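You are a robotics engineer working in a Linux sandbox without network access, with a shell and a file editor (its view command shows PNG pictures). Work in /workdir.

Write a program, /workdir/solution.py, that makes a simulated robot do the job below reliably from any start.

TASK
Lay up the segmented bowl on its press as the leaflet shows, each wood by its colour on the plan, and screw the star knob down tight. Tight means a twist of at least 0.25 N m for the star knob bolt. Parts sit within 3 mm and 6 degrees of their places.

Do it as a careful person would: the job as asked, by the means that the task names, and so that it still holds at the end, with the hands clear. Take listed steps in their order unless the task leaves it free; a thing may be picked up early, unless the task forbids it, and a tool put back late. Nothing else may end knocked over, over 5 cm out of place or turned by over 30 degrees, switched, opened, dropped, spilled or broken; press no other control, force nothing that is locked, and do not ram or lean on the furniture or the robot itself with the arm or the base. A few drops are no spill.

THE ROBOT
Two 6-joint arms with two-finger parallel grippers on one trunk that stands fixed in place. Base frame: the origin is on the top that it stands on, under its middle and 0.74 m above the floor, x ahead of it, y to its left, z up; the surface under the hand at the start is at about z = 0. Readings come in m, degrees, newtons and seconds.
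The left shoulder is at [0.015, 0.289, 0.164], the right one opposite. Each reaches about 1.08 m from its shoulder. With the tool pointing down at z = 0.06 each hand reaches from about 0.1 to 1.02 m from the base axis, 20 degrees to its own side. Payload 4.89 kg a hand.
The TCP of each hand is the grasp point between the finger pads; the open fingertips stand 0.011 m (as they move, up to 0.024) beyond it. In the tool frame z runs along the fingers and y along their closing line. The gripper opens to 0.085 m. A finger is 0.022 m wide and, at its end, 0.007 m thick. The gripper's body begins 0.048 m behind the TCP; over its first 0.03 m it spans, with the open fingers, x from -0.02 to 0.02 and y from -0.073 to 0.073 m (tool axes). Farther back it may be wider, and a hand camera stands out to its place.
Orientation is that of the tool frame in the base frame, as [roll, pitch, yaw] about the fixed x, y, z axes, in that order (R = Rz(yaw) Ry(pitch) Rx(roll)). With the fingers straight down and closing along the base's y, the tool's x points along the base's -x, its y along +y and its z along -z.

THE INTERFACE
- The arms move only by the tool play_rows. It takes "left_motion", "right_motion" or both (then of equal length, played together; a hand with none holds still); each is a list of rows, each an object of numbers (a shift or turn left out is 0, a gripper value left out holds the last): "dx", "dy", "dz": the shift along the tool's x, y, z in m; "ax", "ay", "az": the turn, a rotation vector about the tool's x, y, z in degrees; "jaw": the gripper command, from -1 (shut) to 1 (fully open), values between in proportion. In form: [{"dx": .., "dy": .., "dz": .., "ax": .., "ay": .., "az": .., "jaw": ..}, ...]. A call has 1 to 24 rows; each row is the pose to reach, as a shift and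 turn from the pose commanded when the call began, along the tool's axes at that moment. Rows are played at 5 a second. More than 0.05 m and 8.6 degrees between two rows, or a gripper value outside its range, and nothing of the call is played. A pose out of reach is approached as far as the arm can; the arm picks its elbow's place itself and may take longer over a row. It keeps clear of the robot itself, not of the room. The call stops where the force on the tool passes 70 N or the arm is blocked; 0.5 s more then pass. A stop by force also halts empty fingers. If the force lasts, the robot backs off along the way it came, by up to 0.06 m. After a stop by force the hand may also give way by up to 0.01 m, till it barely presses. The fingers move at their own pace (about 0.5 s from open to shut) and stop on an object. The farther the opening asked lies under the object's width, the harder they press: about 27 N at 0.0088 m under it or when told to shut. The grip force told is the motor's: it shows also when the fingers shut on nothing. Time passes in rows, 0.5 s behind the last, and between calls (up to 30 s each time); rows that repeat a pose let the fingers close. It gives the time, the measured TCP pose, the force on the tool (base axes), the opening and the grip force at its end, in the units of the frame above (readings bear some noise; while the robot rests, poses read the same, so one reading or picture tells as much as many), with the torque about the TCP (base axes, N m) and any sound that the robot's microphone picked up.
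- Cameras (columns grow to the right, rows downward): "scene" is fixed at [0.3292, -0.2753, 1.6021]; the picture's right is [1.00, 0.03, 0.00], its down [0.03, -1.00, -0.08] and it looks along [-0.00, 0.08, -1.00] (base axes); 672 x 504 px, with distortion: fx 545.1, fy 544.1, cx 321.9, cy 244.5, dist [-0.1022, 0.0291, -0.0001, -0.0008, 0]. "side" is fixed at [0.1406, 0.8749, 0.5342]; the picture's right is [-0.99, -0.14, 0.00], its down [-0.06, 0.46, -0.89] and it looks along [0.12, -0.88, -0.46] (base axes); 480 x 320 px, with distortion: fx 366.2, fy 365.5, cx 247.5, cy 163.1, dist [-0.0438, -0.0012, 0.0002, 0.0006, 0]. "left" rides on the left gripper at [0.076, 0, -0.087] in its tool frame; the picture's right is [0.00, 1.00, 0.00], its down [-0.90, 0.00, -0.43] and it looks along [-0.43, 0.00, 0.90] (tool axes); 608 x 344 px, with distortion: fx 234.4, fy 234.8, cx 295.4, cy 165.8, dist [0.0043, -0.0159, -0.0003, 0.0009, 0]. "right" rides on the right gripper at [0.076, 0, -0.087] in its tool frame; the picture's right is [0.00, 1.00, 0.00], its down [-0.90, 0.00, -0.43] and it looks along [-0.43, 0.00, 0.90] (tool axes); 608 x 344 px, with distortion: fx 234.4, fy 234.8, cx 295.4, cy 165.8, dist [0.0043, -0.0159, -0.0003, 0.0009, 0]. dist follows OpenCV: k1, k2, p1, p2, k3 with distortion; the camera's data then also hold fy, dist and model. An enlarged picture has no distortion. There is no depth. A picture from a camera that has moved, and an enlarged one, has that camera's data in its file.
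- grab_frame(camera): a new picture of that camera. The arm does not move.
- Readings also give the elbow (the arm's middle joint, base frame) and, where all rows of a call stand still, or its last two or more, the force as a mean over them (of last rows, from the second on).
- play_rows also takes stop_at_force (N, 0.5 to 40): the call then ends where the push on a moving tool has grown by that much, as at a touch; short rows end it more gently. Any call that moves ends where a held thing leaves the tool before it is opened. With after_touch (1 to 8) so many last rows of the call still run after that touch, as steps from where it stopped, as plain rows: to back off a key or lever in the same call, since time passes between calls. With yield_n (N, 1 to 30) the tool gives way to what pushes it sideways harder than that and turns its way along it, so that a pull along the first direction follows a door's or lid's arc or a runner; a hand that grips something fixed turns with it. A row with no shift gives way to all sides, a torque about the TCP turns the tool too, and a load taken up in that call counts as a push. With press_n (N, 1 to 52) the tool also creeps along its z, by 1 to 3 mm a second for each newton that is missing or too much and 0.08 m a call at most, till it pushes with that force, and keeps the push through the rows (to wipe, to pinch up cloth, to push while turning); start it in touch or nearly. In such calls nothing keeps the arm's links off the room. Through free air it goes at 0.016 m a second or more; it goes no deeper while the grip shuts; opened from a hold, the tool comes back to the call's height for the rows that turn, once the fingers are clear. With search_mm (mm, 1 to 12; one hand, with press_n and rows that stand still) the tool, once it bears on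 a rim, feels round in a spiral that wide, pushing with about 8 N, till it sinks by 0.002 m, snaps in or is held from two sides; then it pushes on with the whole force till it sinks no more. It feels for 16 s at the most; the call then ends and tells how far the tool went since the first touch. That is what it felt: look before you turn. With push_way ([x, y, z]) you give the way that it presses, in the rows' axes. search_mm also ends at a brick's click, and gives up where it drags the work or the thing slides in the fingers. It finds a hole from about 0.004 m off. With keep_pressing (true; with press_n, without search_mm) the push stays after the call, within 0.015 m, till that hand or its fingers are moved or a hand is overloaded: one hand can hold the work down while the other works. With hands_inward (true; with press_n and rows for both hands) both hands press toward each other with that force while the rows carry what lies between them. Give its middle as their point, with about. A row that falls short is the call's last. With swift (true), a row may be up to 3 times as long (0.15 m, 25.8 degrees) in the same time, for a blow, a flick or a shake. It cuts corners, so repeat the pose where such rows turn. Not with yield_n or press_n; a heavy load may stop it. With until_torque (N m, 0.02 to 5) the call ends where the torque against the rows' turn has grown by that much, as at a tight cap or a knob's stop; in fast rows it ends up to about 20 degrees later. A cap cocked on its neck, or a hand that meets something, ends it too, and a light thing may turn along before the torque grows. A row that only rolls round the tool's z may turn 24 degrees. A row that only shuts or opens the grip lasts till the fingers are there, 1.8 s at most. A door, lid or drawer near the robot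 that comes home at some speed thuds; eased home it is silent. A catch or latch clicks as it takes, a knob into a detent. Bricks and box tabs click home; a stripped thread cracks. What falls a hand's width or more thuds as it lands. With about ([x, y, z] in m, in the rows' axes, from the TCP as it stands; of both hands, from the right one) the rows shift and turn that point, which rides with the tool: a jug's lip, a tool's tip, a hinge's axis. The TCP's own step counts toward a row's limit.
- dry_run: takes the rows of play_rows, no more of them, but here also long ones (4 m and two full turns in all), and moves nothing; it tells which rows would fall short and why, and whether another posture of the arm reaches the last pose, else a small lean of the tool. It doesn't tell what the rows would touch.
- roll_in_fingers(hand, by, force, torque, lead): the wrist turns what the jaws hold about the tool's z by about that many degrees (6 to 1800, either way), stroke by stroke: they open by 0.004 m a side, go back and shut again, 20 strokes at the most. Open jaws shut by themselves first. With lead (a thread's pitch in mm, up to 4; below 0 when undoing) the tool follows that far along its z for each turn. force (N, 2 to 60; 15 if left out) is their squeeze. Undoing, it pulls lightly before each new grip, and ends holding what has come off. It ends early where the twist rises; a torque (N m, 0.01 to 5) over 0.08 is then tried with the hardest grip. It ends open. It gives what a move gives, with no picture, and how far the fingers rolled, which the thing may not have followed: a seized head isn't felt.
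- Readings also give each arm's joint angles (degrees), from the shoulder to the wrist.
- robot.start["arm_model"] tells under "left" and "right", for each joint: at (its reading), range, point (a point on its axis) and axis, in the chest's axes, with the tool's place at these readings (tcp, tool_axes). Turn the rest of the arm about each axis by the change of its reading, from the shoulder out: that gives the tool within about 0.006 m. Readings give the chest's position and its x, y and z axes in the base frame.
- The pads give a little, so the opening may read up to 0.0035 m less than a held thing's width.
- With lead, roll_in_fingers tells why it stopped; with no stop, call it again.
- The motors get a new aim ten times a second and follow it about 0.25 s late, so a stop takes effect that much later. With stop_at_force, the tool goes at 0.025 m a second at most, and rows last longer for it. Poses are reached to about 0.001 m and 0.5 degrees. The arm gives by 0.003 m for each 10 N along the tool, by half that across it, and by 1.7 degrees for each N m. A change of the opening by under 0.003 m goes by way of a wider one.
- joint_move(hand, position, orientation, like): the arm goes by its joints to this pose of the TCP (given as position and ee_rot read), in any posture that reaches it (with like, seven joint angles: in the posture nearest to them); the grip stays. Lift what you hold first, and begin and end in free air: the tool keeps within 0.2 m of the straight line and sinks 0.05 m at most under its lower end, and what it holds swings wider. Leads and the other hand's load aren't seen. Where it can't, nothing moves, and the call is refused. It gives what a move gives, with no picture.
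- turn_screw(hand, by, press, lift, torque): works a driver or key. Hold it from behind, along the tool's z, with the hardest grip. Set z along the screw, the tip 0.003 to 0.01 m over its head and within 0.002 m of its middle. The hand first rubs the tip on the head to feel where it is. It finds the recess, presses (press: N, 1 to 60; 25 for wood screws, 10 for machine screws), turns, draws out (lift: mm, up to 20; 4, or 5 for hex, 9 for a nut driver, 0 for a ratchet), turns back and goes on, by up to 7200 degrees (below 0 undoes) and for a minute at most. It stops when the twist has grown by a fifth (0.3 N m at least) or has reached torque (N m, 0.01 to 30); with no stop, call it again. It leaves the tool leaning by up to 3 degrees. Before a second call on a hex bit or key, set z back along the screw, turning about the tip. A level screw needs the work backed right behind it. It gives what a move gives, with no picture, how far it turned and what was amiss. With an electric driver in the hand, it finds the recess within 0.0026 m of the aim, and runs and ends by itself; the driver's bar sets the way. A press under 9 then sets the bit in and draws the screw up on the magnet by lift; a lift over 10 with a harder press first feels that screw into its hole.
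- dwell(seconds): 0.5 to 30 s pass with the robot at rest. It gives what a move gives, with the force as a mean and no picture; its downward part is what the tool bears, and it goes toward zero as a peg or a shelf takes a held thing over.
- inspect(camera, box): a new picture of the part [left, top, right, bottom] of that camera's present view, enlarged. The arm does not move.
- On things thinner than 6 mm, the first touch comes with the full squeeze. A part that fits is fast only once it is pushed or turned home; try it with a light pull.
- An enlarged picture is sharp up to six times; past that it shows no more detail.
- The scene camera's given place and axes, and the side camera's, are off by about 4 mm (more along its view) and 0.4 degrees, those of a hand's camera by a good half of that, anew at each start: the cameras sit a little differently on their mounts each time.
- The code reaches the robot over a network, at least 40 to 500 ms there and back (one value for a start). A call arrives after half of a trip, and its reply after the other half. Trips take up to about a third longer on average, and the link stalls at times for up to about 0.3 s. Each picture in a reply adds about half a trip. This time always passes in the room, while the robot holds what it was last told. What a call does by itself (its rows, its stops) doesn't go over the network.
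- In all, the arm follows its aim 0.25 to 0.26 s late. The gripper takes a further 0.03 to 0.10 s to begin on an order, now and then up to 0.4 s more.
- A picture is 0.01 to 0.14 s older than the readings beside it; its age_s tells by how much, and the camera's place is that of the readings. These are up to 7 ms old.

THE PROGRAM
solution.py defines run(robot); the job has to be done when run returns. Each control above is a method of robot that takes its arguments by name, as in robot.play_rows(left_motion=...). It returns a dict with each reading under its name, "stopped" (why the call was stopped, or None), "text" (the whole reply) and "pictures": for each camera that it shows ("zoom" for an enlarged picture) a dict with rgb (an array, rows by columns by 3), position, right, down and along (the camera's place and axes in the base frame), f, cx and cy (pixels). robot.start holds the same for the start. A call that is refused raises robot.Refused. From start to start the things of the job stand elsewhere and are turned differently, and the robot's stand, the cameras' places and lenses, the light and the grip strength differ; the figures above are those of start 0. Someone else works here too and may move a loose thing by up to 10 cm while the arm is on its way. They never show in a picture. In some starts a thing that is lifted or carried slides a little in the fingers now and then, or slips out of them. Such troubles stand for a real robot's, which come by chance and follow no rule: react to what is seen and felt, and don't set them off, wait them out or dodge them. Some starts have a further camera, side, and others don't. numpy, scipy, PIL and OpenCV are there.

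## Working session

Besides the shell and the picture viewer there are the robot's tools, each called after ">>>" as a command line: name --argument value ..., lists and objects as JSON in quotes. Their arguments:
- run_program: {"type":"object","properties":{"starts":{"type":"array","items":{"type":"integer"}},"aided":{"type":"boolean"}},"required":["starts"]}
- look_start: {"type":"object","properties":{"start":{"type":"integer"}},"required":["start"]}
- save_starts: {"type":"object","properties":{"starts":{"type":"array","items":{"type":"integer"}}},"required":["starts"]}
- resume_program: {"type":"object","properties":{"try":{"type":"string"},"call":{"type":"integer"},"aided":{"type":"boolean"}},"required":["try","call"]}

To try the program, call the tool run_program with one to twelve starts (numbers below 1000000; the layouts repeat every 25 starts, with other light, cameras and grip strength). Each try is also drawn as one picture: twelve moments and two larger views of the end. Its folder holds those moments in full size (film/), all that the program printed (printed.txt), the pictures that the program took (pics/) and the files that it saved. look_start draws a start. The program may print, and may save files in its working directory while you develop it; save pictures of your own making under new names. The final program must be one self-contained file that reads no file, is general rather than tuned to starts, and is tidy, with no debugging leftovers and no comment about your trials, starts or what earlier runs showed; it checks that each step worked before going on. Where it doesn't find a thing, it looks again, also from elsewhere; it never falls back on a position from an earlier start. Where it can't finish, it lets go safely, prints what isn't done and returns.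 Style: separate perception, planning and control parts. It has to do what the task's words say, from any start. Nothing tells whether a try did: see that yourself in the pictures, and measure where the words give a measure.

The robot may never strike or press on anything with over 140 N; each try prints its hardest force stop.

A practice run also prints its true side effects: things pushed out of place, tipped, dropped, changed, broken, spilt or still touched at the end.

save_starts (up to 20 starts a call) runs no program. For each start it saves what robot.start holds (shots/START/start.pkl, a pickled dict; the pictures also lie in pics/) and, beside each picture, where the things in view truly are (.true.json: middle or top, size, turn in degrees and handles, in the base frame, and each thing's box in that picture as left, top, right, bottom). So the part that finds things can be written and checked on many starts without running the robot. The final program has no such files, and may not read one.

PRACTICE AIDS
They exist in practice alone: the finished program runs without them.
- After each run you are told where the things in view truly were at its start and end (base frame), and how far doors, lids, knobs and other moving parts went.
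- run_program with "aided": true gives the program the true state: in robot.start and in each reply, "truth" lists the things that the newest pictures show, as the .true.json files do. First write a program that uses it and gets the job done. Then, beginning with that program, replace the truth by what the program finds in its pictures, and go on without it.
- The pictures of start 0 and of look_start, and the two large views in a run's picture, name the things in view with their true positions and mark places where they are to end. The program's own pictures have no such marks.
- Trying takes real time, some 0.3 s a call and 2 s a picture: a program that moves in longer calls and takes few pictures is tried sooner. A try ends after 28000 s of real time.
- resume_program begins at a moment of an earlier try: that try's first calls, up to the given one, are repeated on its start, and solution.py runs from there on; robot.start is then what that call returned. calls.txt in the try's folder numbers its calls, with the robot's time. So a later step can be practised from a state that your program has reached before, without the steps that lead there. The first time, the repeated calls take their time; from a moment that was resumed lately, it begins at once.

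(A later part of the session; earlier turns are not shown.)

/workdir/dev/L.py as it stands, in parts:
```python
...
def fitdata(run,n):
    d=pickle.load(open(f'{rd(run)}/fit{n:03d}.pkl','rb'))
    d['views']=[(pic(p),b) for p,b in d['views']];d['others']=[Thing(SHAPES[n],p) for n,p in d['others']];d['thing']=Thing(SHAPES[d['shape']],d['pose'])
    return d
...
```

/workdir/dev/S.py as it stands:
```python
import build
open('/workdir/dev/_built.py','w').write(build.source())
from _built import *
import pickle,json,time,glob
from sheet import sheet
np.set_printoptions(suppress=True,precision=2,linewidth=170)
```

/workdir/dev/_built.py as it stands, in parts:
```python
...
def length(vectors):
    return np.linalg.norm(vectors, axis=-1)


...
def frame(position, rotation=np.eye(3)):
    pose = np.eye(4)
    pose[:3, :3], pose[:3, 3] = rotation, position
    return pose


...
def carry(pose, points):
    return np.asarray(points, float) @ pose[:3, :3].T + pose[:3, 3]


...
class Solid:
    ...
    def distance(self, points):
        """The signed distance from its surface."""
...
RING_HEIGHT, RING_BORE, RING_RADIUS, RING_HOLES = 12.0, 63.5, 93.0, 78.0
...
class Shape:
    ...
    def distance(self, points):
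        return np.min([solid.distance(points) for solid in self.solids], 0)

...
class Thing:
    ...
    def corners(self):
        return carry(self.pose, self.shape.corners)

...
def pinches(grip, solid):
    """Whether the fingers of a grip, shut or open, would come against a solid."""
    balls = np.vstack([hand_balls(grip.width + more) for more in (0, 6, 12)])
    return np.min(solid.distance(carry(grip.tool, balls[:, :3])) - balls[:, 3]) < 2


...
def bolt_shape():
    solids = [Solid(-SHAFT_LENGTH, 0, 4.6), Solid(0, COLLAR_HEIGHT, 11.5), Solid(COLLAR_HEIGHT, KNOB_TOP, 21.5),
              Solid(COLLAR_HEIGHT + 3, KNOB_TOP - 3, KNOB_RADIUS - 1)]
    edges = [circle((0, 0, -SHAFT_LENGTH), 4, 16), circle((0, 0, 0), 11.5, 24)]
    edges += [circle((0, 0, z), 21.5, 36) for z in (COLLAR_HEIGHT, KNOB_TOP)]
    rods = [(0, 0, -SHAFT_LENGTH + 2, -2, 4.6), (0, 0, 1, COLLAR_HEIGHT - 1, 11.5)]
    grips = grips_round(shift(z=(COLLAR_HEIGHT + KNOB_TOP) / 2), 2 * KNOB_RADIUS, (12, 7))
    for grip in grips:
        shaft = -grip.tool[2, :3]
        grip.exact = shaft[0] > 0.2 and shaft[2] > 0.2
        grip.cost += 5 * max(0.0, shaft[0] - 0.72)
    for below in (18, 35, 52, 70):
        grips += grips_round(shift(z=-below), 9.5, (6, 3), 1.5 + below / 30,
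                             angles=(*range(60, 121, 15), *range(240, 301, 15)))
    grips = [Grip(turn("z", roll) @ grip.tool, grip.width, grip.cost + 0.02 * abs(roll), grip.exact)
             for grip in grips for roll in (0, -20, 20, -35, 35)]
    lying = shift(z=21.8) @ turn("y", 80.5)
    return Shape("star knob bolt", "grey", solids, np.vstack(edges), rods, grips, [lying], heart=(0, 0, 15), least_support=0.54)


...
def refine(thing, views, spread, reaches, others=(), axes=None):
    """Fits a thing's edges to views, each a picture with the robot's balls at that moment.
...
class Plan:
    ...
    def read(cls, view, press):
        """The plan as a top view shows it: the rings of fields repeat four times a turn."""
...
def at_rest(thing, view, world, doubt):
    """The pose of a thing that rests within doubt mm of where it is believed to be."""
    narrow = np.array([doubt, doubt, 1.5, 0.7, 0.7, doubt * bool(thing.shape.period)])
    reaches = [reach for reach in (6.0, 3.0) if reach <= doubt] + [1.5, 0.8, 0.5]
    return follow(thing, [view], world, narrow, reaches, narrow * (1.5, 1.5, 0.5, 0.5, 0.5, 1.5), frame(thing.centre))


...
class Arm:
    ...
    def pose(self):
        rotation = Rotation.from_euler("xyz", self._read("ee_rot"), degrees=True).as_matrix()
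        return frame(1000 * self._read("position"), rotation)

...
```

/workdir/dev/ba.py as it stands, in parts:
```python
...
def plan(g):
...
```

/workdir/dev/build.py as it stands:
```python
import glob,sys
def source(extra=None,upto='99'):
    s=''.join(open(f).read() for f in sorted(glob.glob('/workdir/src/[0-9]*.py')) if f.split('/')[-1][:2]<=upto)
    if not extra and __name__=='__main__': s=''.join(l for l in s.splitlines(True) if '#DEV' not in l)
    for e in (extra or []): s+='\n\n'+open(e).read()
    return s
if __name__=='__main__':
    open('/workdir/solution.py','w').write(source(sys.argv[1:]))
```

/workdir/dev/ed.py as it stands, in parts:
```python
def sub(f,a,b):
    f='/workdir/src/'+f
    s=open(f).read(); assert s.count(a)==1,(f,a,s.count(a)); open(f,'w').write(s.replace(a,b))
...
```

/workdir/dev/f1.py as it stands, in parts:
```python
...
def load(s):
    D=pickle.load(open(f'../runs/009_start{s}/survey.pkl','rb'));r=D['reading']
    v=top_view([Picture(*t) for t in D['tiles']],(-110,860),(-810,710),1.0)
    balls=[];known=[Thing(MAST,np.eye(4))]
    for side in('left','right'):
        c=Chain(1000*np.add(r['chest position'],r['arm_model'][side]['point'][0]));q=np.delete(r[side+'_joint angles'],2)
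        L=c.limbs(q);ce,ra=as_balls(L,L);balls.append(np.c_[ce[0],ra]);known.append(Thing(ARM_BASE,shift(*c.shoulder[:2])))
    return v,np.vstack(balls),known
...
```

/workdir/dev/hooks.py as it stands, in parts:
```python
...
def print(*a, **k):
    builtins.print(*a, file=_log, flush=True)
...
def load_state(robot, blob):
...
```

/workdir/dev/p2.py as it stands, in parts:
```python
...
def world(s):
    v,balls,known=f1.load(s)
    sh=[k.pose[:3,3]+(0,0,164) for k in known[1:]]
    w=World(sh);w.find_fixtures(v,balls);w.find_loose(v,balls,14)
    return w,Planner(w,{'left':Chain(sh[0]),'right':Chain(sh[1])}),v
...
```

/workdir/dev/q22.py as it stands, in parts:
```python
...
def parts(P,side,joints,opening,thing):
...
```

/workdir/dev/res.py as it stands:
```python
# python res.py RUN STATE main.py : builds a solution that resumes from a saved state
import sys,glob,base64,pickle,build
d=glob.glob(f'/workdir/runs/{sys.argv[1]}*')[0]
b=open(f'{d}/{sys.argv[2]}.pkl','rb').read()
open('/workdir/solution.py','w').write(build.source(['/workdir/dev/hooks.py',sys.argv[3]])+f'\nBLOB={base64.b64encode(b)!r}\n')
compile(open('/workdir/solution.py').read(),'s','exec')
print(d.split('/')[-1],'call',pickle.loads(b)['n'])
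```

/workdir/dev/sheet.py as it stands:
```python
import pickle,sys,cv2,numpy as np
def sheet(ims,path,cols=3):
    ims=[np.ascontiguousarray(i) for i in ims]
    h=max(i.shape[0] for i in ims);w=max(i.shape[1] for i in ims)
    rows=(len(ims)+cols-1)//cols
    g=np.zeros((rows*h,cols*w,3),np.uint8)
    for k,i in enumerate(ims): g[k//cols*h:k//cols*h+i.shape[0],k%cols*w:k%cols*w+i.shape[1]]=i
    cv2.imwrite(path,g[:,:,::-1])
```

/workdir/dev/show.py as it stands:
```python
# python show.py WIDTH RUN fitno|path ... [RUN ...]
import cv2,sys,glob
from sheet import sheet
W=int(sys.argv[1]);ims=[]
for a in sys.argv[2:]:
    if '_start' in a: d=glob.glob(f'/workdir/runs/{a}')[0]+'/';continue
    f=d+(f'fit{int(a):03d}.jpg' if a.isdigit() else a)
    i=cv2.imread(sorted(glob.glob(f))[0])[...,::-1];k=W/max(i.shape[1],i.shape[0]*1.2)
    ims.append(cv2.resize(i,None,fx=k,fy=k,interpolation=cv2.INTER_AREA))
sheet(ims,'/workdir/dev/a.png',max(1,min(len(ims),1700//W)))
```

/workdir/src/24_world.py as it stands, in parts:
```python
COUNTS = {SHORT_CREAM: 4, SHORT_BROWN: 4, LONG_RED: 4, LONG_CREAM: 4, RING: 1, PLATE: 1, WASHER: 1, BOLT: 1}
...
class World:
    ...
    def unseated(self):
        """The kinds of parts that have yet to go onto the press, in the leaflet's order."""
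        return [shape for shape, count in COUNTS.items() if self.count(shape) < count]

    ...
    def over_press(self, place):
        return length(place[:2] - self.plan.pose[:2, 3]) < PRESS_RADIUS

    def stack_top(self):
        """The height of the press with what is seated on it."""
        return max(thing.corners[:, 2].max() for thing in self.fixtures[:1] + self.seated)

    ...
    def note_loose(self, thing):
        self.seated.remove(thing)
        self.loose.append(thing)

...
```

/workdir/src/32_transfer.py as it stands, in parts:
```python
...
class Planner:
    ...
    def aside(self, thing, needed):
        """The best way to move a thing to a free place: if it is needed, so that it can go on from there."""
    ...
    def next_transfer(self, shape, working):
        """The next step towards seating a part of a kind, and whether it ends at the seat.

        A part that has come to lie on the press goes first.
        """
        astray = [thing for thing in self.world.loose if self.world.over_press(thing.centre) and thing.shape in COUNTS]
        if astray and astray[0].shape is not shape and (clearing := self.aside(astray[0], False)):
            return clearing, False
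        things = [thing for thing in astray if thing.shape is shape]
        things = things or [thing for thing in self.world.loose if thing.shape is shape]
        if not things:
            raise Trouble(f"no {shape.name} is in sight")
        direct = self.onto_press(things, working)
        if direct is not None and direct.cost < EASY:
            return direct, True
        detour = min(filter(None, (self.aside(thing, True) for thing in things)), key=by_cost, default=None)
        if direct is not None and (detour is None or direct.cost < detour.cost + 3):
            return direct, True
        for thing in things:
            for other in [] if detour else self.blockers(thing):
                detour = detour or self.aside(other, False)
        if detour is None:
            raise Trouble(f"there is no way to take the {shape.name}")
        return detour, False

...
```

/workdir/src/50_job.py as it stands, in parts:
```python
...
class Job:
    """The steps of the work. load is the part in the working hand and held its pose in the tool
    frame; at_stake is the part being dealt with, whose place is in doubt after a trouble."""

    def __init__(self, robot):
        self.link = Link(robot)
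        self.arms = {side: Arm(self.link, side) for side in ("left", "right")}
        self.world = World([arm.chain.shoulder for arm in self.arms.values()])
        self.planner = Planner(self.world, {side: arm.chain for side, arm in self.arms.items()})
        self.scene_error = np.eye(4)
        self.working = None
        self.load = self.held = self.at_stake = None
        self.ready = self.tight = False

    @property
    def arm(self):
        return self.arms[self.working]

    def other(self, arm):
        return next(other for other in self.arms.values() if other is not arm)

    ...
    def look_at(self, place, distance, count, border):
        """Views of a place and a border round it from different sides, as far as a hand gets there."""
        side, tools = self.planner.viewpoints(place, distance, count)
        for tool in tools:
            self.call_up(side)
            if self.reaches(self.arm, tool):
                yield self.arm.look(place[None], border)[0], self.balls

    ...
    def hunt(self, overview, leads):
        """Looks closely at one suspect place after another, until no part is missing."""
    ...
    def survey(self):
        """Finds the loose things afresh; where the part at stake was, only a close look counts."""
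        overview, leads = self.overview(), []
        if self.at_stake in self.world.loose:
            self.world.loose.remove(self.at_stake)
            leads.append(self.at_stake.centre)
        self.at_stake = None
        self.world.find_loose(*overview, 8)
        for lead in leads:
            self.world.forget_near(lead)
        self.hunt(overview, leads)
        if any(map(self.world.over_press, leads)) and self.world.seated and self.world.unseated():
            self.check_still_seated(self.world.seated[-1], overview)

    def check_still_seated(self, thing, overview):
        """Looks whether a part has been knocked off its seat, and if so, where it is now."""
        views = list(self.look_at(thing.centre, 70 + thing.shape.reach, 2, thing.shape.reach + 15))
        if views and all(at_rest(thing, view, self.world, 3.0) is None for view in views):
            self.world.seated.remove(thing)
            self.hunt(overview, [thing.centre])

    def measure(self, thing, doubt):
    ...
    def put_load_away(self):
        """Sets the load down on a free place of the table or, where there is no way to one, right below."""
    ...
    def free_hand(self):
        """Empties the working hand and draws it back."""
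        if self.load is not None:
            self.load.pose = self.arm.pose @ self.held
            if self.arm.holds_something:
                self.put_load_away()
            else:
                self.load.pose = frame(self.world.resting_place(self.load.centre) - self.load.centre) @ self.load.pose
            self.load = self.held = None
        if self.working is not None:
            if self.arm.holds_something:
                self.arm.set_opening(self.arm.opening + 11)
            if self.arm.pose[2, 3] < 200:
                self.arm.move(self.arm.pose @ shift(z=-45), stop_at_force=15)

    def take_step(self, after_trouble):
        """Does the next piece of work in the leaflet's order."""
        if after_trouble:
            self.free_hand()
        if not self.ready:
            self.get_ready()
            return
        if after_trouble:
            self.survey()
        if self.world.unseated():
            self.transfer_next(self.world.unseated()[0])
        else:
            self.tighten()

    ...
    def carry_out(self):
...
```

```bash
cd /workdir/dev; cat ed.py; cat > e.py <<'E'
from ed import *
sub('10_models', '''    for grip in grips:
        shaft = -grip.tool[2, :3]
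''', '''    grips = [grip for grip in grips if not pinches(grip, solids[0])]
    for grip in grips:
        shaft = -grip.tool[2, :3]
''')
sub('10_models', '''"""Whether the fingers of a grip, shut or open, would come against a solid."""''', '''"""Whether the hand of a grip, shut or open, would come against a solid."""''')
sub('24_world', '''    def stack_top(self):
''', '''    def over_bowl(self, thing):
        """Whether a thing is where a knock or a fall of it may shift the seated parts."""
        return length(thing.corners[:, :2] - self.plan.pose[:2, 3]).min() < RING_RADIUS + 15

    def astray(self):
        """The parts that have come to lie on the press out of their places."""
        return [thing for thing in self.loose if thing.shape in COUNTS and self.over_press(thing.centre)]

    def covered(self, thing):
        """Whether a seated part is held down by another."""
        skin = carry(thing.pose, thing.shape.skin)
        return any(other.pose[2, 3] > thing.pose[2, 3] + 3 and other.distance(skin).min() < 8 for other in self.seated)

    def stack_top(self):
''')
sub('32_transfer', '''        A part that has come to lie on the press goes first.
        """
        astray = [thing for thing in self.world.loose if self.world.over_press(thing.centre) and thing.shape in COUNTS]
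        if astray and astray[0].shape is not shape and (clearing := self.aside(astray[0], False)):
            return clearing, False
''', '''        A part that lies astray on the press is first taken off it.
        """
        astray = self.world.astray()
        if astray and (clearing := self.aside(astray[0], astray[0].shape is shape)):
            return clearing, False
''')
sub('50_job', '''    frame; at_stake is the part being dealt with, whose place is in doubt after a trouble."""
''', '''    frame; at_stake is the part being dealt with, whose place is in doubt after a trouble;
    shaken are the seated parts that a trouble may have shifted."""
''')
sub('50_job', '''        self.ready = self.tight = False
''', '''        self.shaken = []
        self.ready = self.tight = False
''')
sub('50_job', '''        if any(map(self.world.over_press, leads)) and self.world.seated and self.world.unseated():
            self.check_still_seated(self.world.seated[-1], overview)

    def check_still_seated(self, thing, overview):
        """Looks whether a part has been knocked off its seat, and if so, where it is now."""
        views = list(self.look_at(thing.centre, 70 + thing.shape.reach, 2, thing.shape.reach + 15))
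        if views and all(at_rest(thing, view, self.world, 3.0) is None for view in views):
            self.world.seated.remove(thing)
            self.hunt(overview, [thing.centre])
''', '''
    def check_shaken(self):
        """Once the view of the press is free, looks whether parts were knocked off their seats, and where to."""
        while self.shaken and not self.world.astray():
            thing = self.shaken.pop()
            views = self.look_at(thing.centre, 70 + thing.shape.reach, 2, thing.shape.reach + 15)
            if not self.world.covered(thing) and all(at_rest(thing, view, self.world, 3.0) is None for view in views):
                print(f"a {thing.shape.name} is no longer seen on its seat")
                self.world.note_loose(thing)
                self.at_stake = thing
                self.survey()
''')
sub('50_job', '''        if self.load is not None:
            self.load.pose = self.arm.pose @ self.held
            if self.arm.holds_something:
                self.put_load_away()
''', '''        if self.load is not None:
            self.load.pose = self.arm.pose @ self.held
        if self.at_stake is not None and self.world.over_bowl(self.at_stake):
            self.shaken = list(self.world.seated)
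        if self.load is not None:
            if self.arm.holds_something:
                self.put_load_away()
''')
sub('50_job', '''            self.survey()
        if self.world.unseated():
''', '''            self.survey()
        self.check_shaken()
        if self.world.unseated():
''')
E
python e.py; grep -n "def free_hand" -A22 ../src/50_job.py; grep -n "DROPPED\|^--\|trouble\|hunt\|==" ../runs/025_start84/log.txt | sed -n '1,200p' | grep -n "ring" -B3 -A8 | cut -c1-170 | head -60
```

```text
def sub(f,a,b):
    f='/workdir/src/'+f
    s=open(f).read(); assert s.count(a)==1,(f,a,s.count(a)); open(f,'w').write(s.replace(a,b))
def between(f,a,b,new):
    f='/workdir/src/'+f
    s=open(f).read(); assert s.count(a)==1,(f,a,s.count(a)); i=s.index(a); j=len(s) if b is None else s.index(b,i)
    open(f,'w').write(s[:i]+new+s[j:])
404:    def free_hand(self):
405-        """Empties the working hand and draws it back."""
406-        if self.load is not None:
407-            self.load.pose = self.arm.pose @ self.held
408-            if self.arm.holds_something:
409-                self.put_load_away()
410-            else:
411-                self.load.pose = frame(self.world.resting_place(self.load.centre) - self.load.centre) @ self.load.pose
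412-            self.load = self.held = None
413-        if self.working is not None:
414-            if self.arm.holds_something:
415-                self.arm.set_opening(self.arm.opening + 11)
416-            if self.arm.pose[2, 3] < 200:
417-                self.arm.move(self.arm.pose @ shift(z=-45), stop_at_force=15)
418-
419-    def take_step(self, after_trouble):
420-        """Does the next piece of work in the leaflet's order."""
421-        if after_trouble:
422-            self.free_hand()
423-        if not self.ready:
424-            self.get_ready()
425-            return
426-        if after_trouble:
61-215:-- transfer_next after call 564 t=1216.1 real=1077 cpu=181
62-216:== long cream segment left True [474.52 241.33   0.  ] 6.0 4.0 0 30
63-225:-- transfer_next after call 586 t=1248.7 real=1104 cpu=182
64:226:== rim ring left True [ 611.28 -232.4     0.  ] 6.0 5.7 0 29.5
65:229:DROPPED rim ring [413.54 -80.9  125.86] 7 10
66-230:trouble: test drop
67-231:-- free_hand after call 598 t=1271.5 real=1121 cpu=183
68:234:   hunt rim ring [510.67 -42.39  32.  ] 3 None
69:236:   hunt rim ring [ 459.21 -185.19   14.  ] 3 (array([ 462.57, -112.66,   56.99]), 33.50874341066015)
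70-238:-- transfer_next after call 640 t=1432.1 real=1275 cpu=236
71:239:== rim ring right True [ 459.84 -110.78   51.99] 6.0 5.0 34 29.5
72-249:-- transfer_next after call 658 t=1471.3 real=1315 cpu=242
73-250:== pressure plate right True [ 288.98 -442.61    0.  ] 6.0 4.3 15 50
74-253:DROPPED pressure plate [ 403.78 -198.38  147.91] 10 16
75-254:trouble: test drop
76-255:-- free_hand after call 669 t=1495.5 real=1333 cpu=245
77-257:-- transfer_next after call 682 t=1510.3 real=1354 cpu=250
78-258:== pressure plate right True [ 464.03 -272.47    0.  ] 6.0 2.3 0 50
79-267:-- transfer_next after call 704 t=1562.2 real=1391 cpu=256Traceback (most recent call last):
  File "/workdir/dev/e.py", line 2, in <module>
    sub('10_models', '''    for grip in grips:
    ~~~^^^^^^^^^^^^^^^^^^^^^^^^^^^^^^^^^^^^^^^
            shaft = -grip.tool[2, :3]
            ^^^^^^^^^^^^^^^^^^^^^^^^^
    ...<2 lines>...
            shaft = -grip.tool[2, :3]
            ^^^^^^^^^^^^^^^^^^^^^^^^^
    ''')
    ^^^^
  File "/workdir/dev/ed.py", line 3, in sub
    s=open(f).read(); assert s.count(a)==1,(f,a,s.count(a)); open(f,'w').write(s.replace(a,b))
      ~~~~^^^
FileNotFoundError: [Errno 2] No such file or directory: '/workdir/src/10_models'
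```

```bash
cd /workdir/dev; python - <<'E'
import re
s=open('e.py').read()
s=re.sub(r"sub\('(\d\d_\w+)'", r"sub('\1.py'", s)
a=s.index("sub('50_job.py', '''        if self.load is not None:\n            self.load.pose")
b=s.index("sub('50_job.py', '''            self.survey()\n        if self.world.unseated")
s=s[:a]+'''sub('50_job.py', """    def take_step(self, after_trouble):
""", \'\'\'    def note_shaken(self):
        """After a trouble over the bowl, none of the seated parts is taken for granted."""
        if self.load is not None:
            self.load.pose = self.arm.pose @ self.held
        if self.at_stake is not None and self.world.over_bowl(self.at_stake):
            self.shaken = list(self.world.seated)

    def take_step(self, after_trouble):
\'\'\')
sub('50_job.py', """        if after_trouble:
            self.free_hand()
""", """        if after_trouble:
            self.note_shaken()
            self.free_hand()
""")
'''+s[b:]
open('e.py','w').write(s)
E
python e.py; sed -n '/def survey/,/def measure(/p;/def note_shaken/,/def finish/p' ../src/50_job.py
cat > t6.py <<'E'
def run(robot):
    try:
        job = load_state(robot, BLOB)
        job.note_shaken(); job.free_hand(); job.survey()
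        job.tighten = lambda: setattr(job, 'tight', True)
        job.carry_out()
    except Exception: print(traceback.format_exc())
    print('END real', round(_time.time() - _t0), 'cpu', round(_time.process_time()))
E
python res.py 025_start84 state0598 t6.py; sed -n 596,600p ../runs/025_start84/calls.txt | cut -c1-200; cat L.py | head -30
```

```text
    def survey(self):
        """Finds the loose things afresh; where the part at stake was, only a close look counts."""
        overview, leads = self.overview(), []
        if self.at_stake in self.world.loose:
            self.world.loose.remove(self.at_stake)
            leads.append(self.at_stake.centre)
        self.at_stake = None
        self.world.find_loose(*overview, 8)
        for lead in leads:
            self.world.forget_near(lead)
        self.hunt(overview, leads)

    def check_shaken(self):
        """Once the view of the press is free, looks whether parts were knocked off their seats, and where to."""
        while self.shaken and not self.world.astray():
            thing = self.shaken.pop()
            views = self.look_at(thing.centre, 70 + thing.shape.reach, 2, thing.shape.reach + 15)
            if not self.world.covered(thing) and all(at_rest(thing, view, self.world, 3.0) is None for view in views):
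                print(f"a {thing.shape.name} is no longer seen on its seat")
                self.world.note_loose(thing)
                self.at_stake = thing
                self.survey()

    def measure(self, thing, doubt):
    def note_shaken(self):
        """After a trouble over the bowl, none of the seated parts is taken for granted."""
        if self.load is not None:
            self.load.pose = self.arm.pose @ self.held
        if self.at_stake is not None and self.world.over_bowl(self.at_stake):
            self.shaken = list(self.world.seated)

    def take_step(self, after_trouble):
        """Does the next piece of work in the leaflet's order."""
        if after_trouble:
            self.note_shaken()
            self.free_hand()
        if not self.ready:
            self.get_ready()
            return
        if after_trouble:
            self.survey()
        self.check_shaken()
        if self.world.unseated():
            self.transfer_next(self.world.unseated()[0])
        else:
            self.tighten()

    def finish(self):
025_start84 call 598
596 1267.3 s play_rows
597 1269.0 s play_rows
598 1271.5 s play_rows
599 1274.2 s play_rows
600 1279.5 s play_rows
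from S import *
SHAPES = {s.name: s for s in (*COUNTS, HOLDER, LEAFLET, PRESS, UNSEEN, MAST, ROOM, ARM_BASE)}
def rd(run): return glob.glob(f'/workdir/runs/{run}*')[0]
def state(run,name):
    d=pickle.load(open(f'{rd(run)}/{name}.pkl','rb'));st=d['start']
    ch={s:Chain(1000*np.add(st['chest position'],st['arm_model'][s]['point'][0])) for s in('left','right')}
    w=World([c.shoulder for c in ch.values()]);w.plan=Plan(*d['plan']);w.room=Thing(ROOM,shift(*w.plan.pose[:2,3]))
    for k in ('fixtures','loose','seated'): setattr(w,k,[Thing(SHAPES[n],p) for n,p in d[k]])
    return w,Planner(w,ch),d
def pic(t): return Picture(cv2.imdecode(t[0],1),*t[1:])
def fitdata(run,n):
    d=pickle.load(open(f'{rd(run)}/fit{n:03d}.pkl','rb'))
    d['views']=[(pic(p),b) for p,b in d['views']];d['others']=[Thing(SHAPES[n],p) for n,p in d['others']];d['thing']=Thing(SHAPES[d['shape']],d['pose'])
    return d
def survey(run,n):
    p,b=pickle.load(open(f'{rd(run)}/survey{n:04d}.pkl','rb'));return pic(p),b
```

>>> resume_program --try "025_start84" --call 598

```text
start 84: the program ran to its end; ended at 2020 s after 267 calls; force stops 0; side effects: none; picture: runs/026_start84/film.png
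truly, at the start (base frame, m): short cream segment middle [0.177, 0.002, 0.016], turned -98.0 degrees; short brown segment middle [0.301, 0.246, 0.016], turned -67.0 degrees; short cream segment middle [0.175, 0.186, 0.016], turned -80.0 degrees; short brown segment middle [0.375, 0.227, 0.016], turned -91.0 degrees; short cream segment middle [0.224, 0.273, 0.016], turned -61.0 degrees; short brown segment middle [0.385, 0.123, 0.016], turned -85.0 degrees; short cream segment middle [0.28, 0.102, 0.016], turned -10.0 degrees; short brown segment middle [0.225, 0.438, 0.016], turned -63.0 degrees; long red segment middle [0.465, 0.134, 0.016], turned -60.0 degrees; long cream segment middle [0.475, 0.241, 0.011], turned -91.0 degrees; long red segment middle [0.365, 0.452, 0.016], turned 124.0 degrees; long cream segment middle [0.368, 0.338, 0.011], turned -75.0 degrees; long red segment middle [0.561, 0.199, 0.016], turned -39.0 degrees; long cream segment middle [0.426, 0.222, 0.011], turned -93.0 degrees; long red segment middle [0.548, 0.102, 0.016], turned -65.0 degrees; long cream segment middle [0.491, 0.343, 0.011], turned -150.0 degrees
truly, at the end (base frame, m): short brown segment middle [0.339, -0.009, 0.047], turned 45.0 degrees; short brown segment middle [0.421, -0.091, 0.047], turned -135.0 degrees; short cream segment middle [0.322, -0.05, 0.047], turned 90.0 degrees; short brown segment middle [0.421, -0.009, 0.047], turned -45.0 degrees; short cream segment middle [0.38, 0.008, 0.047], turned 1.0 degrees; short brown segment middle [0.339, -0.091, 0.047], turned 135.0 degrees; long red segment middle [0.353, -0.115, 0.069], turned 158.0 degrees; long cream segment middle [0.353, 0.014, 0.065], turned 23.0 degrees; long red segment middle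 [0.315, -0.023, 0.069], turned 68.0 degrees; long cream segment middle [0.406, -0.115, 0.065], turned -159.0 degrees; long red segment middle [0.407, 0.015, 0.069], turned -22.0 degrees; long cream segment middle [0.445, -0.024, 0.065], turned -68.0 degrees; long red segment middle [0.445, -0.077, 0.069], turned -114.0 degrees; long cream segment middle [0.315, -0.077, 0.065], turned 113.0 degrees; brown rim ring middle [0.38, -0.05, 0.082], turned -90.0 degrees; round press plate middle [0.38, -0.05, 0.099], turned 178.0 degrees
```

```bash
cd /workdir; grep -v "^   \[" runs/026_start84/log.txt | cut -c1-170 | head -70
```

```text
-- free_hand after call 599 t=1272.9 real=626 cpu=1
   survey 613 missing ['rim ring'] low []
   fit1 call623 rim ring sup 0.83 ANYWHERE moved [-50.98 -68.75  19.9   13.61  30.85 -20.28] at [ 459.69 -111.14   51.9 ]
   hunt rim ring [510.67 -42.39  32.  ] 3 (array([ 462.43, -113.01,   56.9 ]), 33.54014724240246)
-- transfer_next after call 623 t=1332.9 real=677 cpu=15
== rim ring left False [ 459.69 -111.14   51.9 ] 6.0 6.0 34 29.5
   fit2 call625 rim ring sup 0.86  moved [-0.01  0.19  0.97 -0.09 -0.03 -0.16] at [ 460.2  -111.27   52.74]
   fit3 call627 rim ring sup 0.82 SEARCHED(0.82) moved [-0.08  0.16 -0.34  0.09 -0.05  0.07] at [ 460.04 -111.     52.52]
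   fit4 call632 rim ring sup 0.71 SEARCHED(0.71) moved [-1.34  0.12  0.58  0.24  0.3   1.16] at [ 537.59 -268.78   45.87]
   fit5 call643 long cream segment sup 0.99  moved [ 0.1   0.11 -0.3   0.17  0.05  0.11] at [353.36  14.49  53.86]
   fit6 call645 long cream segment sup 0.36 SEARCHED(0.21) REJECTED moved [ 1.44  4.31  0.37 -0.28  0.04 -5.04] at [449.6  -22.69  54.42]
   fit7 call648 long cream segment sup 0.34 SEARCHED(0.34) REJECTED moved [ 1.12  0.32  0.11  0.03 -0.04 -1.44] at [445.8  -23.95  54.16]
a long cream segment is no longer seen on its seat
   survey 660 missing ['long cream segment'] low []
   fit8 call671 long cream segment sup 0.32 ANYWHERE REJECTED moved [-22.75 -12.53  28.98 -28.44  14.81 -71.1 ] at [445.2  -22.88  60.98]
   hunt long cream segment [467.95 -10.35  32.  ] 3 None
   fit9 call686 long cream segment sup 0.74 ANYWHERE moved [  0.17  -0.18 -20.38 -19.36  24.16 -69.69] at [445.24 -23.17  57.62]
   hunt long cream segment [445.07 -22.98  78.  ] 3 (array([450.57, -22.88,  67.24]), 29.03365401636816)
-- transfer_next after call 686 t=1565.8 real=943 cpu=143
== long cream segment right False [445.24 -23.17  57.62] 6.0 4.4 29 30
   fit10 call688 long cream segment sup 1.00  moved [ 0.52 -0.1  -0.59  0.06  0.35 -0.16] at [445.02 -23.71  57.09]
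   fit11 call691 long cream segment sup 0.97  moved [0.17 0.29 0.44 0.05 0.1  0.22] at [445.52 -23.77  57.32]
   fit12 call696 long cream segment sup 0.97  moved [ 0.24  0.13  0.21 -0.17  1.13  0.13] at [509.96 120.14  46.68]
   fit13 call708 long cream segment sup 0.99  moved [-0.34 -0.18 -0.52 -0.04  0.06 -1.65] at [ 406.51 -114.56   54.05]
   fit14 call710 long cream segment sup 1.00  moved [-0.12  0.31  0.06 -0.19  0.01 -0.16] at [315.15 -76.87  54.19]
   fit15 call712 long red segment sup 0.99  moved [ 0.07 -0.46  0.05 -0.43  0.01  0.31] at [ 352.8  -114.27   54.32]
   fit16 call714 long red segment sup 1.00  moved [ 0.77 -0.13 -0.11 -0.24 -0.03 -0.21] at [315.77 -23.01  53.45]
   fit17 call716 long red segment sup 0.89  moved [ 0.01 -0.09 -0.44 -0.02  0.05  0.27] at [407.    14.85  53.63]
   fit18 call723 long red segment sup 0.97  moved [ 0.85 -0.6  -1.08 -0.06 -0.01 -2.87] at [444.54 -77.37  53.3 ]
-- transfer_next after call 723 t=1694.0 real=1028 cpu=151
== long cream segment right True [510.4  120.51   0.02] 6.0 3.4 0 30
   fit19 call725 long cream segment sup 1.00  moved [-0.52 -0.33  0.03 -0.05  0.04  0.08] at [509.85 120.79   0.05]
   fit20 call728 long cream segment sup 1.00  moved [-0.24 -0.33  0.04 -0.02  0.05 -0.  ] at [509.44 120.83   0.09]
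   fit21 call733 long cream segment sup 0.98  moved [ 0.08 -0.27 -2.11  0.01  0.63  0.3 ] at [445.92 -24.29  96.7 ]
   fit22 call737 long cream segment sup 0.98  moved [-0.26 -0.13 -0.23 -0.23  0.17 -0.13] at [444.66 -23.38  64.57]
lowered [ 0.71  0.25 -0.42 -0.12  0.1  -0.26]
   fit23 call743 long cream segment sup 1.00  moved [ 0.01 -0.25  0.52  0.02 -0.04  0.18] at [444.87 -23.81  54.18]
SEATED [ 0.72 -0.    0.1  -0.1   0.06 -0.08]
-- transfer_next after call 743 t=1724.2 real=1058 cpu=152
== rim ring right True [ 541.66 -271.19    0.  ] 6.0 5.7 0 29.5
   fit24 call745 rim ring sup 0.79 SEARCHED(0.79) moved [-0.54  1.21  0.35 -0.02 -0.07  0.27] at [ 540.34 -271.05    0.35]
   fit25 call747 rim ring sup 0.83 SEARCHED(0.83) moved [ 0.   -0.27  0.06  0.03 -0.15  0.03] at [ 540.57 -271.18    0.41]
   fit26 call752 rim ring sup 0.80 SEARCHED(0.80) moved [ 0.02 -0.26  0.16 -0.29 -0.11 -0.25] at [380.45 -49.44 120.72]
   fit27 call754 rim ring sup 0.78 SEARCHED(0.78) moved [ 0.06  0.03 -0.08  0.02  0.05  0.01] at [380.48 -50.93  89.4 ]
lowered [ 0.18 -0.11  0.08 -0.07 -0.36 -0.07]
   fit28 call762 rim ring sup 0.75 SEARCHED(0.75) moved [-0.14 -0.03 -0.02 -0.02  0.38 -0.01] at [380.08 -49.99  76.14]
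SEATED [ 0.04 -0.14  0.06 -0.09  0.02 -0.09]
-- transfer_next after call 762 t=1755.3 real=1096 cpu=158
== pressure plate right True [ 288.98 -442.61    0.  ] 6.0 4.3 15 50
   fit29 call764 pressure plate sup 0.80 SEARCHED(0.80) moved [-0.74  1.11  0.39  0.05 -0.   -0.  ] at [ 288.16 -441.56    0.39]
   fit30 call766 pressure plate sup 0.79 SEARCHED(0.79) moved [ 0.29 -0.02  0.43  0.03 -0.09  0.  ] at [ 288.46 -441.55    0.83]
   fit31 call772 pressure plate sup 0.74 SEARCHED(0.74) moved [ 0.12  0.33 -0.53  0.31 -0.16 -0.03] at [380.78 -49.67 127.14]
   fit32 call774 pressure plate sup 0.77 SEARCHED(0.77) moved [0.02 0.03 0.01 0.03 0.01 0.  ] at [378.9 -50.3  90.8]
lowered [-0.21 -0.15  0.   -0.07 -0.04  0.08]
   fit33 call779 pressure plate sup 0.81 SEARCHED(0.81) moved [ 0.46 -0.02  0.07  0.02  0.03  0.  ] at [380.21 -49.84  81.66]
SEATED [ 0.25 -0.17  0.07 -0.04 -0.01  0.08]
-- transfer_next after call 779 t=1789.2 real=1131 cpu=164
== washer right True [ 113.94 -230.37    0.  ] 6.0 8.6 15 32
   fit34 call781 washer sup 0.89  moved [-0.01 -0.2   1.82 -0.01  0.11  0.  ] at [ 113.92 -230.57    1.82]
   fit35 call783 washer sup 0.87  moved [ 0.2  -0.17  0.8   0.34 -0.12  0.  ] at [ 114.11 -230.75    2.62]
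trouble: the fingers did not close on the washer
-- free_hand after call 787 t=1804.8 real=1142 cpu=166
   survey 800 missing [] low []
   fit36 call810 washer sup 0.96 ANYWHERE moved [  -6.32    1.12  -13.64   -0.41    0.31 -131.04] at [ 112.27 -233.44    0.36]
   hunt washer [ 118.59 -234.56   14.  ] 3 (array([ 112.32, -233.45,    6.71]), 0.4096977798736171)
-- transfer_next after call 810 t=1863.0 real=1187 cpu=179
== washer left True [ 112.27 -233.44    0.36] 6.0 6.3 0 32
   fit37 call812 washer sup 0.98  moved [-0.4  -0.5   0.82 -0.15  0.14  0.  ] at [ 112.16 -232.81    1.19]
   fit38 call814 washer sup 0.98  moved [ 0.04  0.13 -0.14 -0.01  0.19  0.  ] at [ 112.23 -232.93    1.05]
   fit39 call819 washer sup 0.96  moved [-0.09 -0.23  0.44  0.02 -0.14 -0.  ] at [379.53 -50.35 160.06]
```

```bash
cd /workdir; grep -n "call78[3-7]\|\[78[3-8]" runs/026_start84/log.txt | cut -c1-260; python - <<'E'
import re,glob,numpy as np,collections
Z=collections.defaultdict(list)
for f in glob.glob('runs/02[35]_start*/log.txt'):
    prev=None
    for l in open(f):
        m=re.match(r'\s+fit\d+ call\d+ (.*?) sup (\S+) (.*)moved \[(.*)\] at \[(.*)\]',l)
        if m and 'ANYW' not in m[3] and 'REJ' not in m[3]:
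            p=[float(v) for v in m[5].split()]
            if abs(p[2])<6: Z[m[1]].append(p[2])
for k,v in Z.items(): print(k,len(v),np.round(np.percentile(v,[0,5,50,95,100]),2))
E
grep -c "did not close" runs/02[135]_start*/log.txt | grep -v ":0"; grep -h "did not close" runs/02[135]_start*/log.txt | sort | uniq -c
```

```text
65:   fit35 call783 washer sup 0.87  moved [ 0.2  -0.17  0.8   0.34 -0.12  0.  ] at [ 114.11 -230.75    2.62]
short cream segment 225 [0.22 0.5  0.87 1.25 1.56]
short brown segment 206 [-0.22  0.03  0.51  0.81  1.06]
long red segment 188 [-0.65 -0.36  0.01  0.41  0.77]
long cream segment 188 [-0.57 -0.22  0.16  0.64  0.81]
rim ring 48 [0.33 0.48 0.79 1.11 1.14]
pressure plate 50 [0.26 0.4  0.87 1.34 1.49]
washer 58 [0.45 0.64 1.2  1.52 2.  ]
runs/023_start56/log.txt:1
runs/025_start80/log.txt:1
      1 trouble: the fingers did not close on the long cream segment
      1 trouble: the fingers did not close on the washer
```

```bash
cd /workdir/dev; python show.py 600 026_start84 34 35 37 38; cat ../src/21_edges.py | sed -n 1,150p
```

```text
def outline(thing, eye):
    """A thing's edges as seen from a place: points with tangents, in its own frame."""
    eye, edges = carry(inverse(thing.pose), eye), [thing.shape.edges]
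    for x, y, bottom, top, radius in thing.shape.rods:
        towards = eye[:2] - (x, y)
        if length(towards) > 1.5 * radius:
            for side in (-1, 1):
                way = bearing(towards) + side * math.degrees(math.acos(radius / length(towards)))
                foot = (x, y, 0) + radius * heading(way)
                edges.append(line(foot + bottom * UP, foot + top * UP, 2.0))
    return np.vstack(edges)


def in_sight(points, eye, things, balls):
    """Which points neither things nor the robot's balls hide from the eye."""
    rays = unit(eye - points)
    steps = points[:, None] + rays[:, None] * np.array([1, 2, 3.5, 6, 9, 13, 18, 24, 31, 40, 52, 68, 90])[:, None]
    seen = np.ones(len(points), bool)
    for thing in things:
        near = length(steps - thing.centre) < thing.shape.reach
        if near.any():
            seen[np.nonzero(near)[0][thing.distance(steps[near]) < -0.12]] = False
    offsets = balls[None, :, :3] - points[:, None]
    along = np.sum(offsets * rays[:, None], -1)
    between = (along > 0) & (along < length(eye - points)[:, None] - balls[:, 3])
    return seen & ~np.any(between & (np.sum(offsets**2, -1) - along**2 < balls[:, 3] ** 2), 1)


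def find_edges(picture, pose, edges, reach, contrast=None):
    """Looks across each model edge, up to reach pixels to either side, for the edge in the picture.

    contrast gives, for each point, the change of colour expected towards the left of its tangent.
    Returns the pixels found, the directions looked along, and where there was an edge.
    """
    pixels = picture.project(carry(pose, edges[:, :3]))
    ahead = picture.project(carry(pose, edges[:, :3] + 0.2 * edges[:, 3:])) - pixels
    along = unit(ahead)
    across = np.c_[along[:, 1], -along[:, 0]]
    offsets = np.arange(-math.ceil(reach) - 1.5, math.ceil(reach) + 1.6, 0.5)
    profile = 0
    for aside in (-1.5, 0, 1.5):
        where = pixels[:, None] + offsets[:, None] * across[:, None] + aside * along[:, None]
        profile += cv2.remap(picture.smooth, where.astype(np.float32), None, cv2.INTER_CUBIC,
                             borderMode=cv2.BORDER_REPLICATE) / 3
    change, offsets = (profile[:, 4:] - profile[:, :-4]) / 2, offsets[2:-2]
    if contrast is None:
        strength = length(change - 0.6 * change.mean(-1, keepdims=True))
    else:
        strength = np.sum(change * contrast[:, None], -1)
    rows = np.arange(len(edges))
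    peaks = (strength[:, 1:-1] >= strength[:, :-2]) & (strength[:, 1:-1] >= strength[:, 2:])
    best = 1 + np.argmax(peaks * strength[:, 1:-1] * np.exp(-(offsets[1:-1] / reach) ** 2), 1)
    before, peak, after = (strength[rows, best + k] for k in (-1, 0, 1))
    found = offsets[best] + 0.25 * (before - after) / np.minimum(before - 2 * peak + after, -1e-6)
    good = peaks[rows, best - 1] & (peak > 0.6 + 0.012 * profile.mean((1, 2)))
    return pixels + np.where(good, found, 0)[:, None] * across, across, good


def rightly_matched(model, found, across, scale):
    """Which edges found in a picture lie nearer to their own model edge than to one beside it."""
    aside = np.sum((model[None] - model[:, None]) * across[:, None], -1)
    error = np.sum((found - model) * across, 1)[:, None]
    ahead = np.sqrt(np.maximum(length(model[None] - model[:, None]) ** 2 - aside**2, 0))
    rival = (np.abs(across @ across.T) > 0.95) & (ahead < 3 * scale) & (np.abs(aside) > 0.3 * scale + 0.15 * ahead)
    return ~np.any(rival & (np.abs(error - aside) < np.abs(error)), 1)


def solve(misfit, start, spread):
    """The values, near zero as spread says, that make a misfit in pixels small; outliers count little."""
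    free = np.flatnonzero(spread)

    def expand(scaled):
        values = np.zeros(len(spread))
        values[free] = scaled * spread[free]
        return values

    def robust(scaled):
        errors = misfit(expand(scaled))
        return np.r_[errors * np.sqrt(np.log1p(errors**2) / np.maximum(errors**2, 1e-12)), 2 * scaled]

    return expand(least_squares(robust, start[free] / spread[free], method="lm", xtol=1e-4, ftol=1e-5).x)


def refine(thing, views, spread, reaches, others=(), axes=None):
    """Fits a thing's edges to views, each a picture with the robot's balls at that moment.

    spread says how far the pose may be off along and about axes (the thing's own if none are
    given); reaches are the search widths of the rounds, in mm. Returns the thing at its fitted
    pose, and the share of its edges in sight that the pictures bear out.
    """
    axes = thing.pose @ shift(*thing.shape.centre) if axes is None else axes
    held, values, spread = inverse(axes) @ thing.pose, np.zeros(6), np.array(spread, float)

    def pose_for(twist):
        return axes @ from_twist(twist) @ held

    def errors(twist):
        pose = pose_for(twist)
        return [np.sum((picture.project(carry(pose, points)) - pixels) * across, 1)
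                for picture, points, pixels, across, _ in matches]

    for reach in reaches:
        trial, matches, beside = Thing(thing.shape, pose_for(values)), [], []
        for picture, balls in views:
            edges, scale = outline(trial, picture.eye), picture.pixels_per_mm(trial.centre)
            points = carry(trial.pose, edges[:, :3])
            apart_from_others = np.all([other.distance(points) > 2 for other in others], 0)
            edges = edges[picture.holds(picture.project(points), 4) & apart_from_others
                          & in_sight(points, picture.eye, [trial, *others], balls)]
            if len(edges):
                model = picture.project(carry(trial.pose, edges[:, :3]))
                pixels, across, good = find_edges(picture, trial.pose, edges, max(1.5, reach * scale))
                good &= rightly_matched(model, pixels, across, scale)
                matches.append((picture, edges[good, :3], pixels[good], across[good], max(0.8, 0.45 * scale)))
                beside.append(length(model[:, None] - model[good]) < 1.4 * scale)
        if sum(len(match[1]) for match in matches) < 12:
            return thing, 0.0
        values = solve(lambda twist: np.concatenate(errors(twist)), values, spread)
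    # Of two edges close beside each other, as at a bevel, a picture may show only one.
    borne_out = np.concatenate([near[:, np.abs(error) < match[4]].any(1)
                                for near, error, match in zip(beside, errors(values), matches)])
    return Thing(thing.shape, pose_for(values)), borne_out.sum() / max(len(borne_out), 0.2 * len(thing.shape.edges))


def quarter_turn(picture, pose, radius, height):
    """The logarithms of the colours round a circle, degree by degree, summed over its four quarters."""
    pixels = picture.project(carry(pose, radius * heading(np.arange(360)) + height * UP))
    colours = cv2.remap(picture.smooth, pixels[None].astype(np.float32), None, cv2.INTER_LINEAR)
    return np.log(colours + 4).reshape(4, 90, 3).sum(0)


def by_its_holes(picture, ring):
    """The rim ring, turned so that its holes lie on the dark spots of its band."""
    brightness = quarter_turn(picture, ring.pose, RING_HOLES, RING_HEIGHT)[:, 0]
    spots = sum(np.roll(brightness, step) for step in (-1, 0, 1)) - 0.75 * sum(np.roll(brightness, step) for step in (-6, -5, 5, 6))
    return Thing(RING, ring.pose @ turn("z", np.argmin(spots)))


@dataclass
class Plan:
    """The plan on the press. Its frame has a white inner field at 0 degrees; red_at is -22.5 or 22.5."""
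    pose: np.ndarray
    red_at: float

    @classmethod
    def read(cls, view, press):
        """The plan as a top view shows it: the rings of fields repeat four times a turn."""
        def phase(fields, weights):
```

View /workdir/dev/a.png

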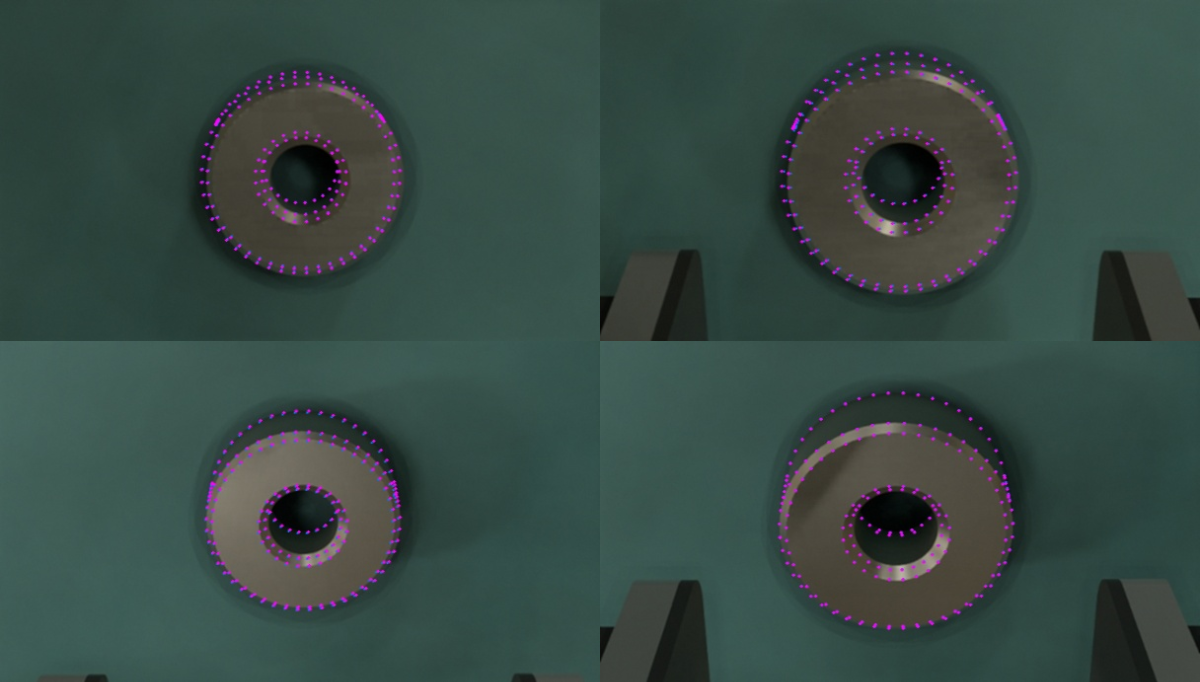

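```bash
cd /workdir/dev; cat S.py; cat > q29.py <<'E'
from L import *
import re,collections
R=collections.defaultdict(list)
for f in sorted(glob.glob('/workdir/runs/02[356]_start*/log.txt')):
    run=f.split('/')[-2]
    L=[m for l in open(f) if (m:=re.match(r'\s+fit(\d+) call\d+ (.*?) sup (\S+) (.*)moved \[(.*)\] at \[(.*)\]',l))]
    for a,b in zip(L,L[1:]):
        if a[2]==b[2]=='washer' and 'ANYW' not in a[4]+b[4] and abs(float(a[6].split()[2]))<4 and abs(float(b[6].split()[2]))<4:
            da,db=fitdata(run,int(a[1])),fitdata(run,int(b[1]))
            if da['spread'][0]<5: continue
            out=[]
            for zs in (1.5,0.5,0.25):
                t=da['thing']
                for d in (da,db):
                    sp=np.array(d['spread']);sp[2]=zs
                    t,s=refine(t,d['views'],sp,d['reaches'],d['others'],frame(t.centre))
                out.append((t.pose[:3,3],s))
            print(run,a[1],*[f'{(p-out[0][0]*(1,1,0)).round(1)} {s:.2f}' for p,s in out],sep=' | ')
E
OMP_NUM_THREADS=1 python q29.py
```

```text
import build
open('/workdir/dev/_built.py','w').write(build.source())
from _built import *
import pickle,json,time,glob
from sheet import sheet
np.set_printoptions(suppress=True,precision=2,linewidth=170)
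023_start51 | 106 | [0. 0. 1.] 0.98 | [ 0.  -0.1  0.9] 0.98 | [ 0.1 -0.2  0.4] 0.98
023_start53 | 93 | [0.  0.  1.2] 0.98 | [-0.  -0.2  0.8] 0.98 | [-0.1 -0.4  0.4] 0.98
023_start56 | 114 | [0.  0.  1.1] 0.99 | [0. 0. 1.] 0.99 | [0.1 0.2 0.6] 0.98
023_start58 | 95 | [0.  0.  1.4] 0.97 | [0.1 0.1 1.2] 0.97 | [0.2 0.4 0.6] 0.97
023_start60 | 94 | [0.  0.  1.7] 0.98 | [ 0.1 -0.2  1.4] 0.98 | [ 0.2 -0.5  0.6] 0.98
023_start61 | 104 | [0. 0. 1.] 0.97 | [0.1 0.  0.8] 0.97 | [0.2 0.1 0.5] 0.97
023_start63 | 93 | [0.  0.  1.2] 0.97 | [ 0.1 -0.1  1. ] 0.96 | [ 0.3 -0.3  0.5] 0.97
023_start64 | 100 | [0.  0.  1.7] 0.99 | [0.1 0.1 1.3] 0.98 | [0.5 0.2 0.5] 0.98
023_start66 | 94 | [0.  0.  1.4] 0.98 | [ 0.  -0.1  1.1] 0.97 | [ 0.  -0.4  0.4] 0.97
023_start67 | 91 | [0. 0. 1.] 0.98 | [ 0.9  0.8 -0.2] 0.89 | [ 0.9  0.8 -0.1] 0.88
023_start68 | 111 | [0.  0.  1.4] 0.99 | [ 0.  -0.1  1. ] 1.00 | [ 0.1 -0.4  0.4] 0.99
023_start69 | 98 | [0.  0.  1.2] 0.98 | [0.1 0.1 1.1] 0.98 | [0.3 0.2 0.5] 0.99
025_start75 | 134 | [0.  0.  1.3] 0.97 | [0.1 0.1 1.1] 0.97 | [0.2 0.4 0.6] 0.96
025_start75 | 137 | [0.  0.  1.4] 0.97 | [ 0.1 -0.   1.2] 0.97 | [ 0.4 -0.1  0.8] 0.97
025_start77 | 115 | [0. 0. 1.] 0.99 | [0.1 0.  0.9] 0.99 | [0.2 0.  0.5] 0.99
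025_start77 | 118 | [0.  0.  0.9] 0.94 | [0.1 0.  0.7] 0.93 | [ 0.4  0.2 -0. ] 0.94
025_start79 | 105 | [0.  0.  1.2] 1.00 | [-0.  -0.1  0.7] 0.99 | [-0.1 -0.3  0.3] 1.00
025_start79 | 108 | [0.  0.  1.2] 1.00 | [-0.  -0.1  0.8] 1.00 | [-0.  -0.3  0.3] 1.00
025_start80 | 107 | [0.  0.  1.5] 0.94 | [ 0.1 -0.3  1.2] 0.94 | [ 0.2 -0.8  0.7] 0.94
025_start80 | 110 | [0.  0.  1.4] 0.97 | [-0.  -0.1  1.3] 0.97 | [-0.  -0.2  0.8] 0.97
025_start80 | 113 | [0.  0.  1.4] 0.99 | [ 0.  -0.1  1.3] 0.99 | [ 0.1 -0.2  0.9] 0.99
025_start82 | 102 | [0.  0.  1.5] 0.99 | [ 0.1 -0.   1.1] 0.97 | [ 0.4 -0.1  0.4] 0.99
025_start82 | 104 | [0.  0.  1.4] 1.00 | [0.1 0.  1.2] 1.00 | [0.3 0.1 0.5] 0.99
025_start84 | 119 | [0.  0.  0.6] 0.98 | [0.  0.  0.6] 0.98 | [0.1 0.1 0.3] 0.98
025_start88 | 99 | [0.  0.  1.5] 0.98 | [ 0.  -0.2  1. ] 0.98 | [ 0.1 -0.4  0.4] 1.00
025_start90 | 97 | [0. 0. 2.] 0.96 | [-0.4 -0.2  1.6] 0.96 | [-1.3 -0.6  0.7] 0.96
025_start90 | 100 | [0.  0.  1.3] 0.95 | [ 0.  -0.   1.2] 0.95 | [ 0.2 -0.   1. ] 0.95
025_start93 | 98 | [0.  0.  1.5] 0.98 | [ 0.1 -0.1  1.3] 0.98 | [ 0.3 -0.3  0.5] 0.98
025_start93 | 101 | [0.  0.  1.2] 0.98 | [ 0.1 -0.   1. ] 0.98 | [ 0.3 -0.1  0.6] 0.98
026_start84 | 34 | [0.  0.  2.6] 0.87 | [-0.2  1.4  0.5] 0.97 | [-0.2  1.4  0.3] 0.97
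026_start84 | 37 | [0. 0. 1.] 0.98 | [ 0.  -0.1  1. ] 0.98 | [ 0.1 -0.2  0.7] 0.98
```

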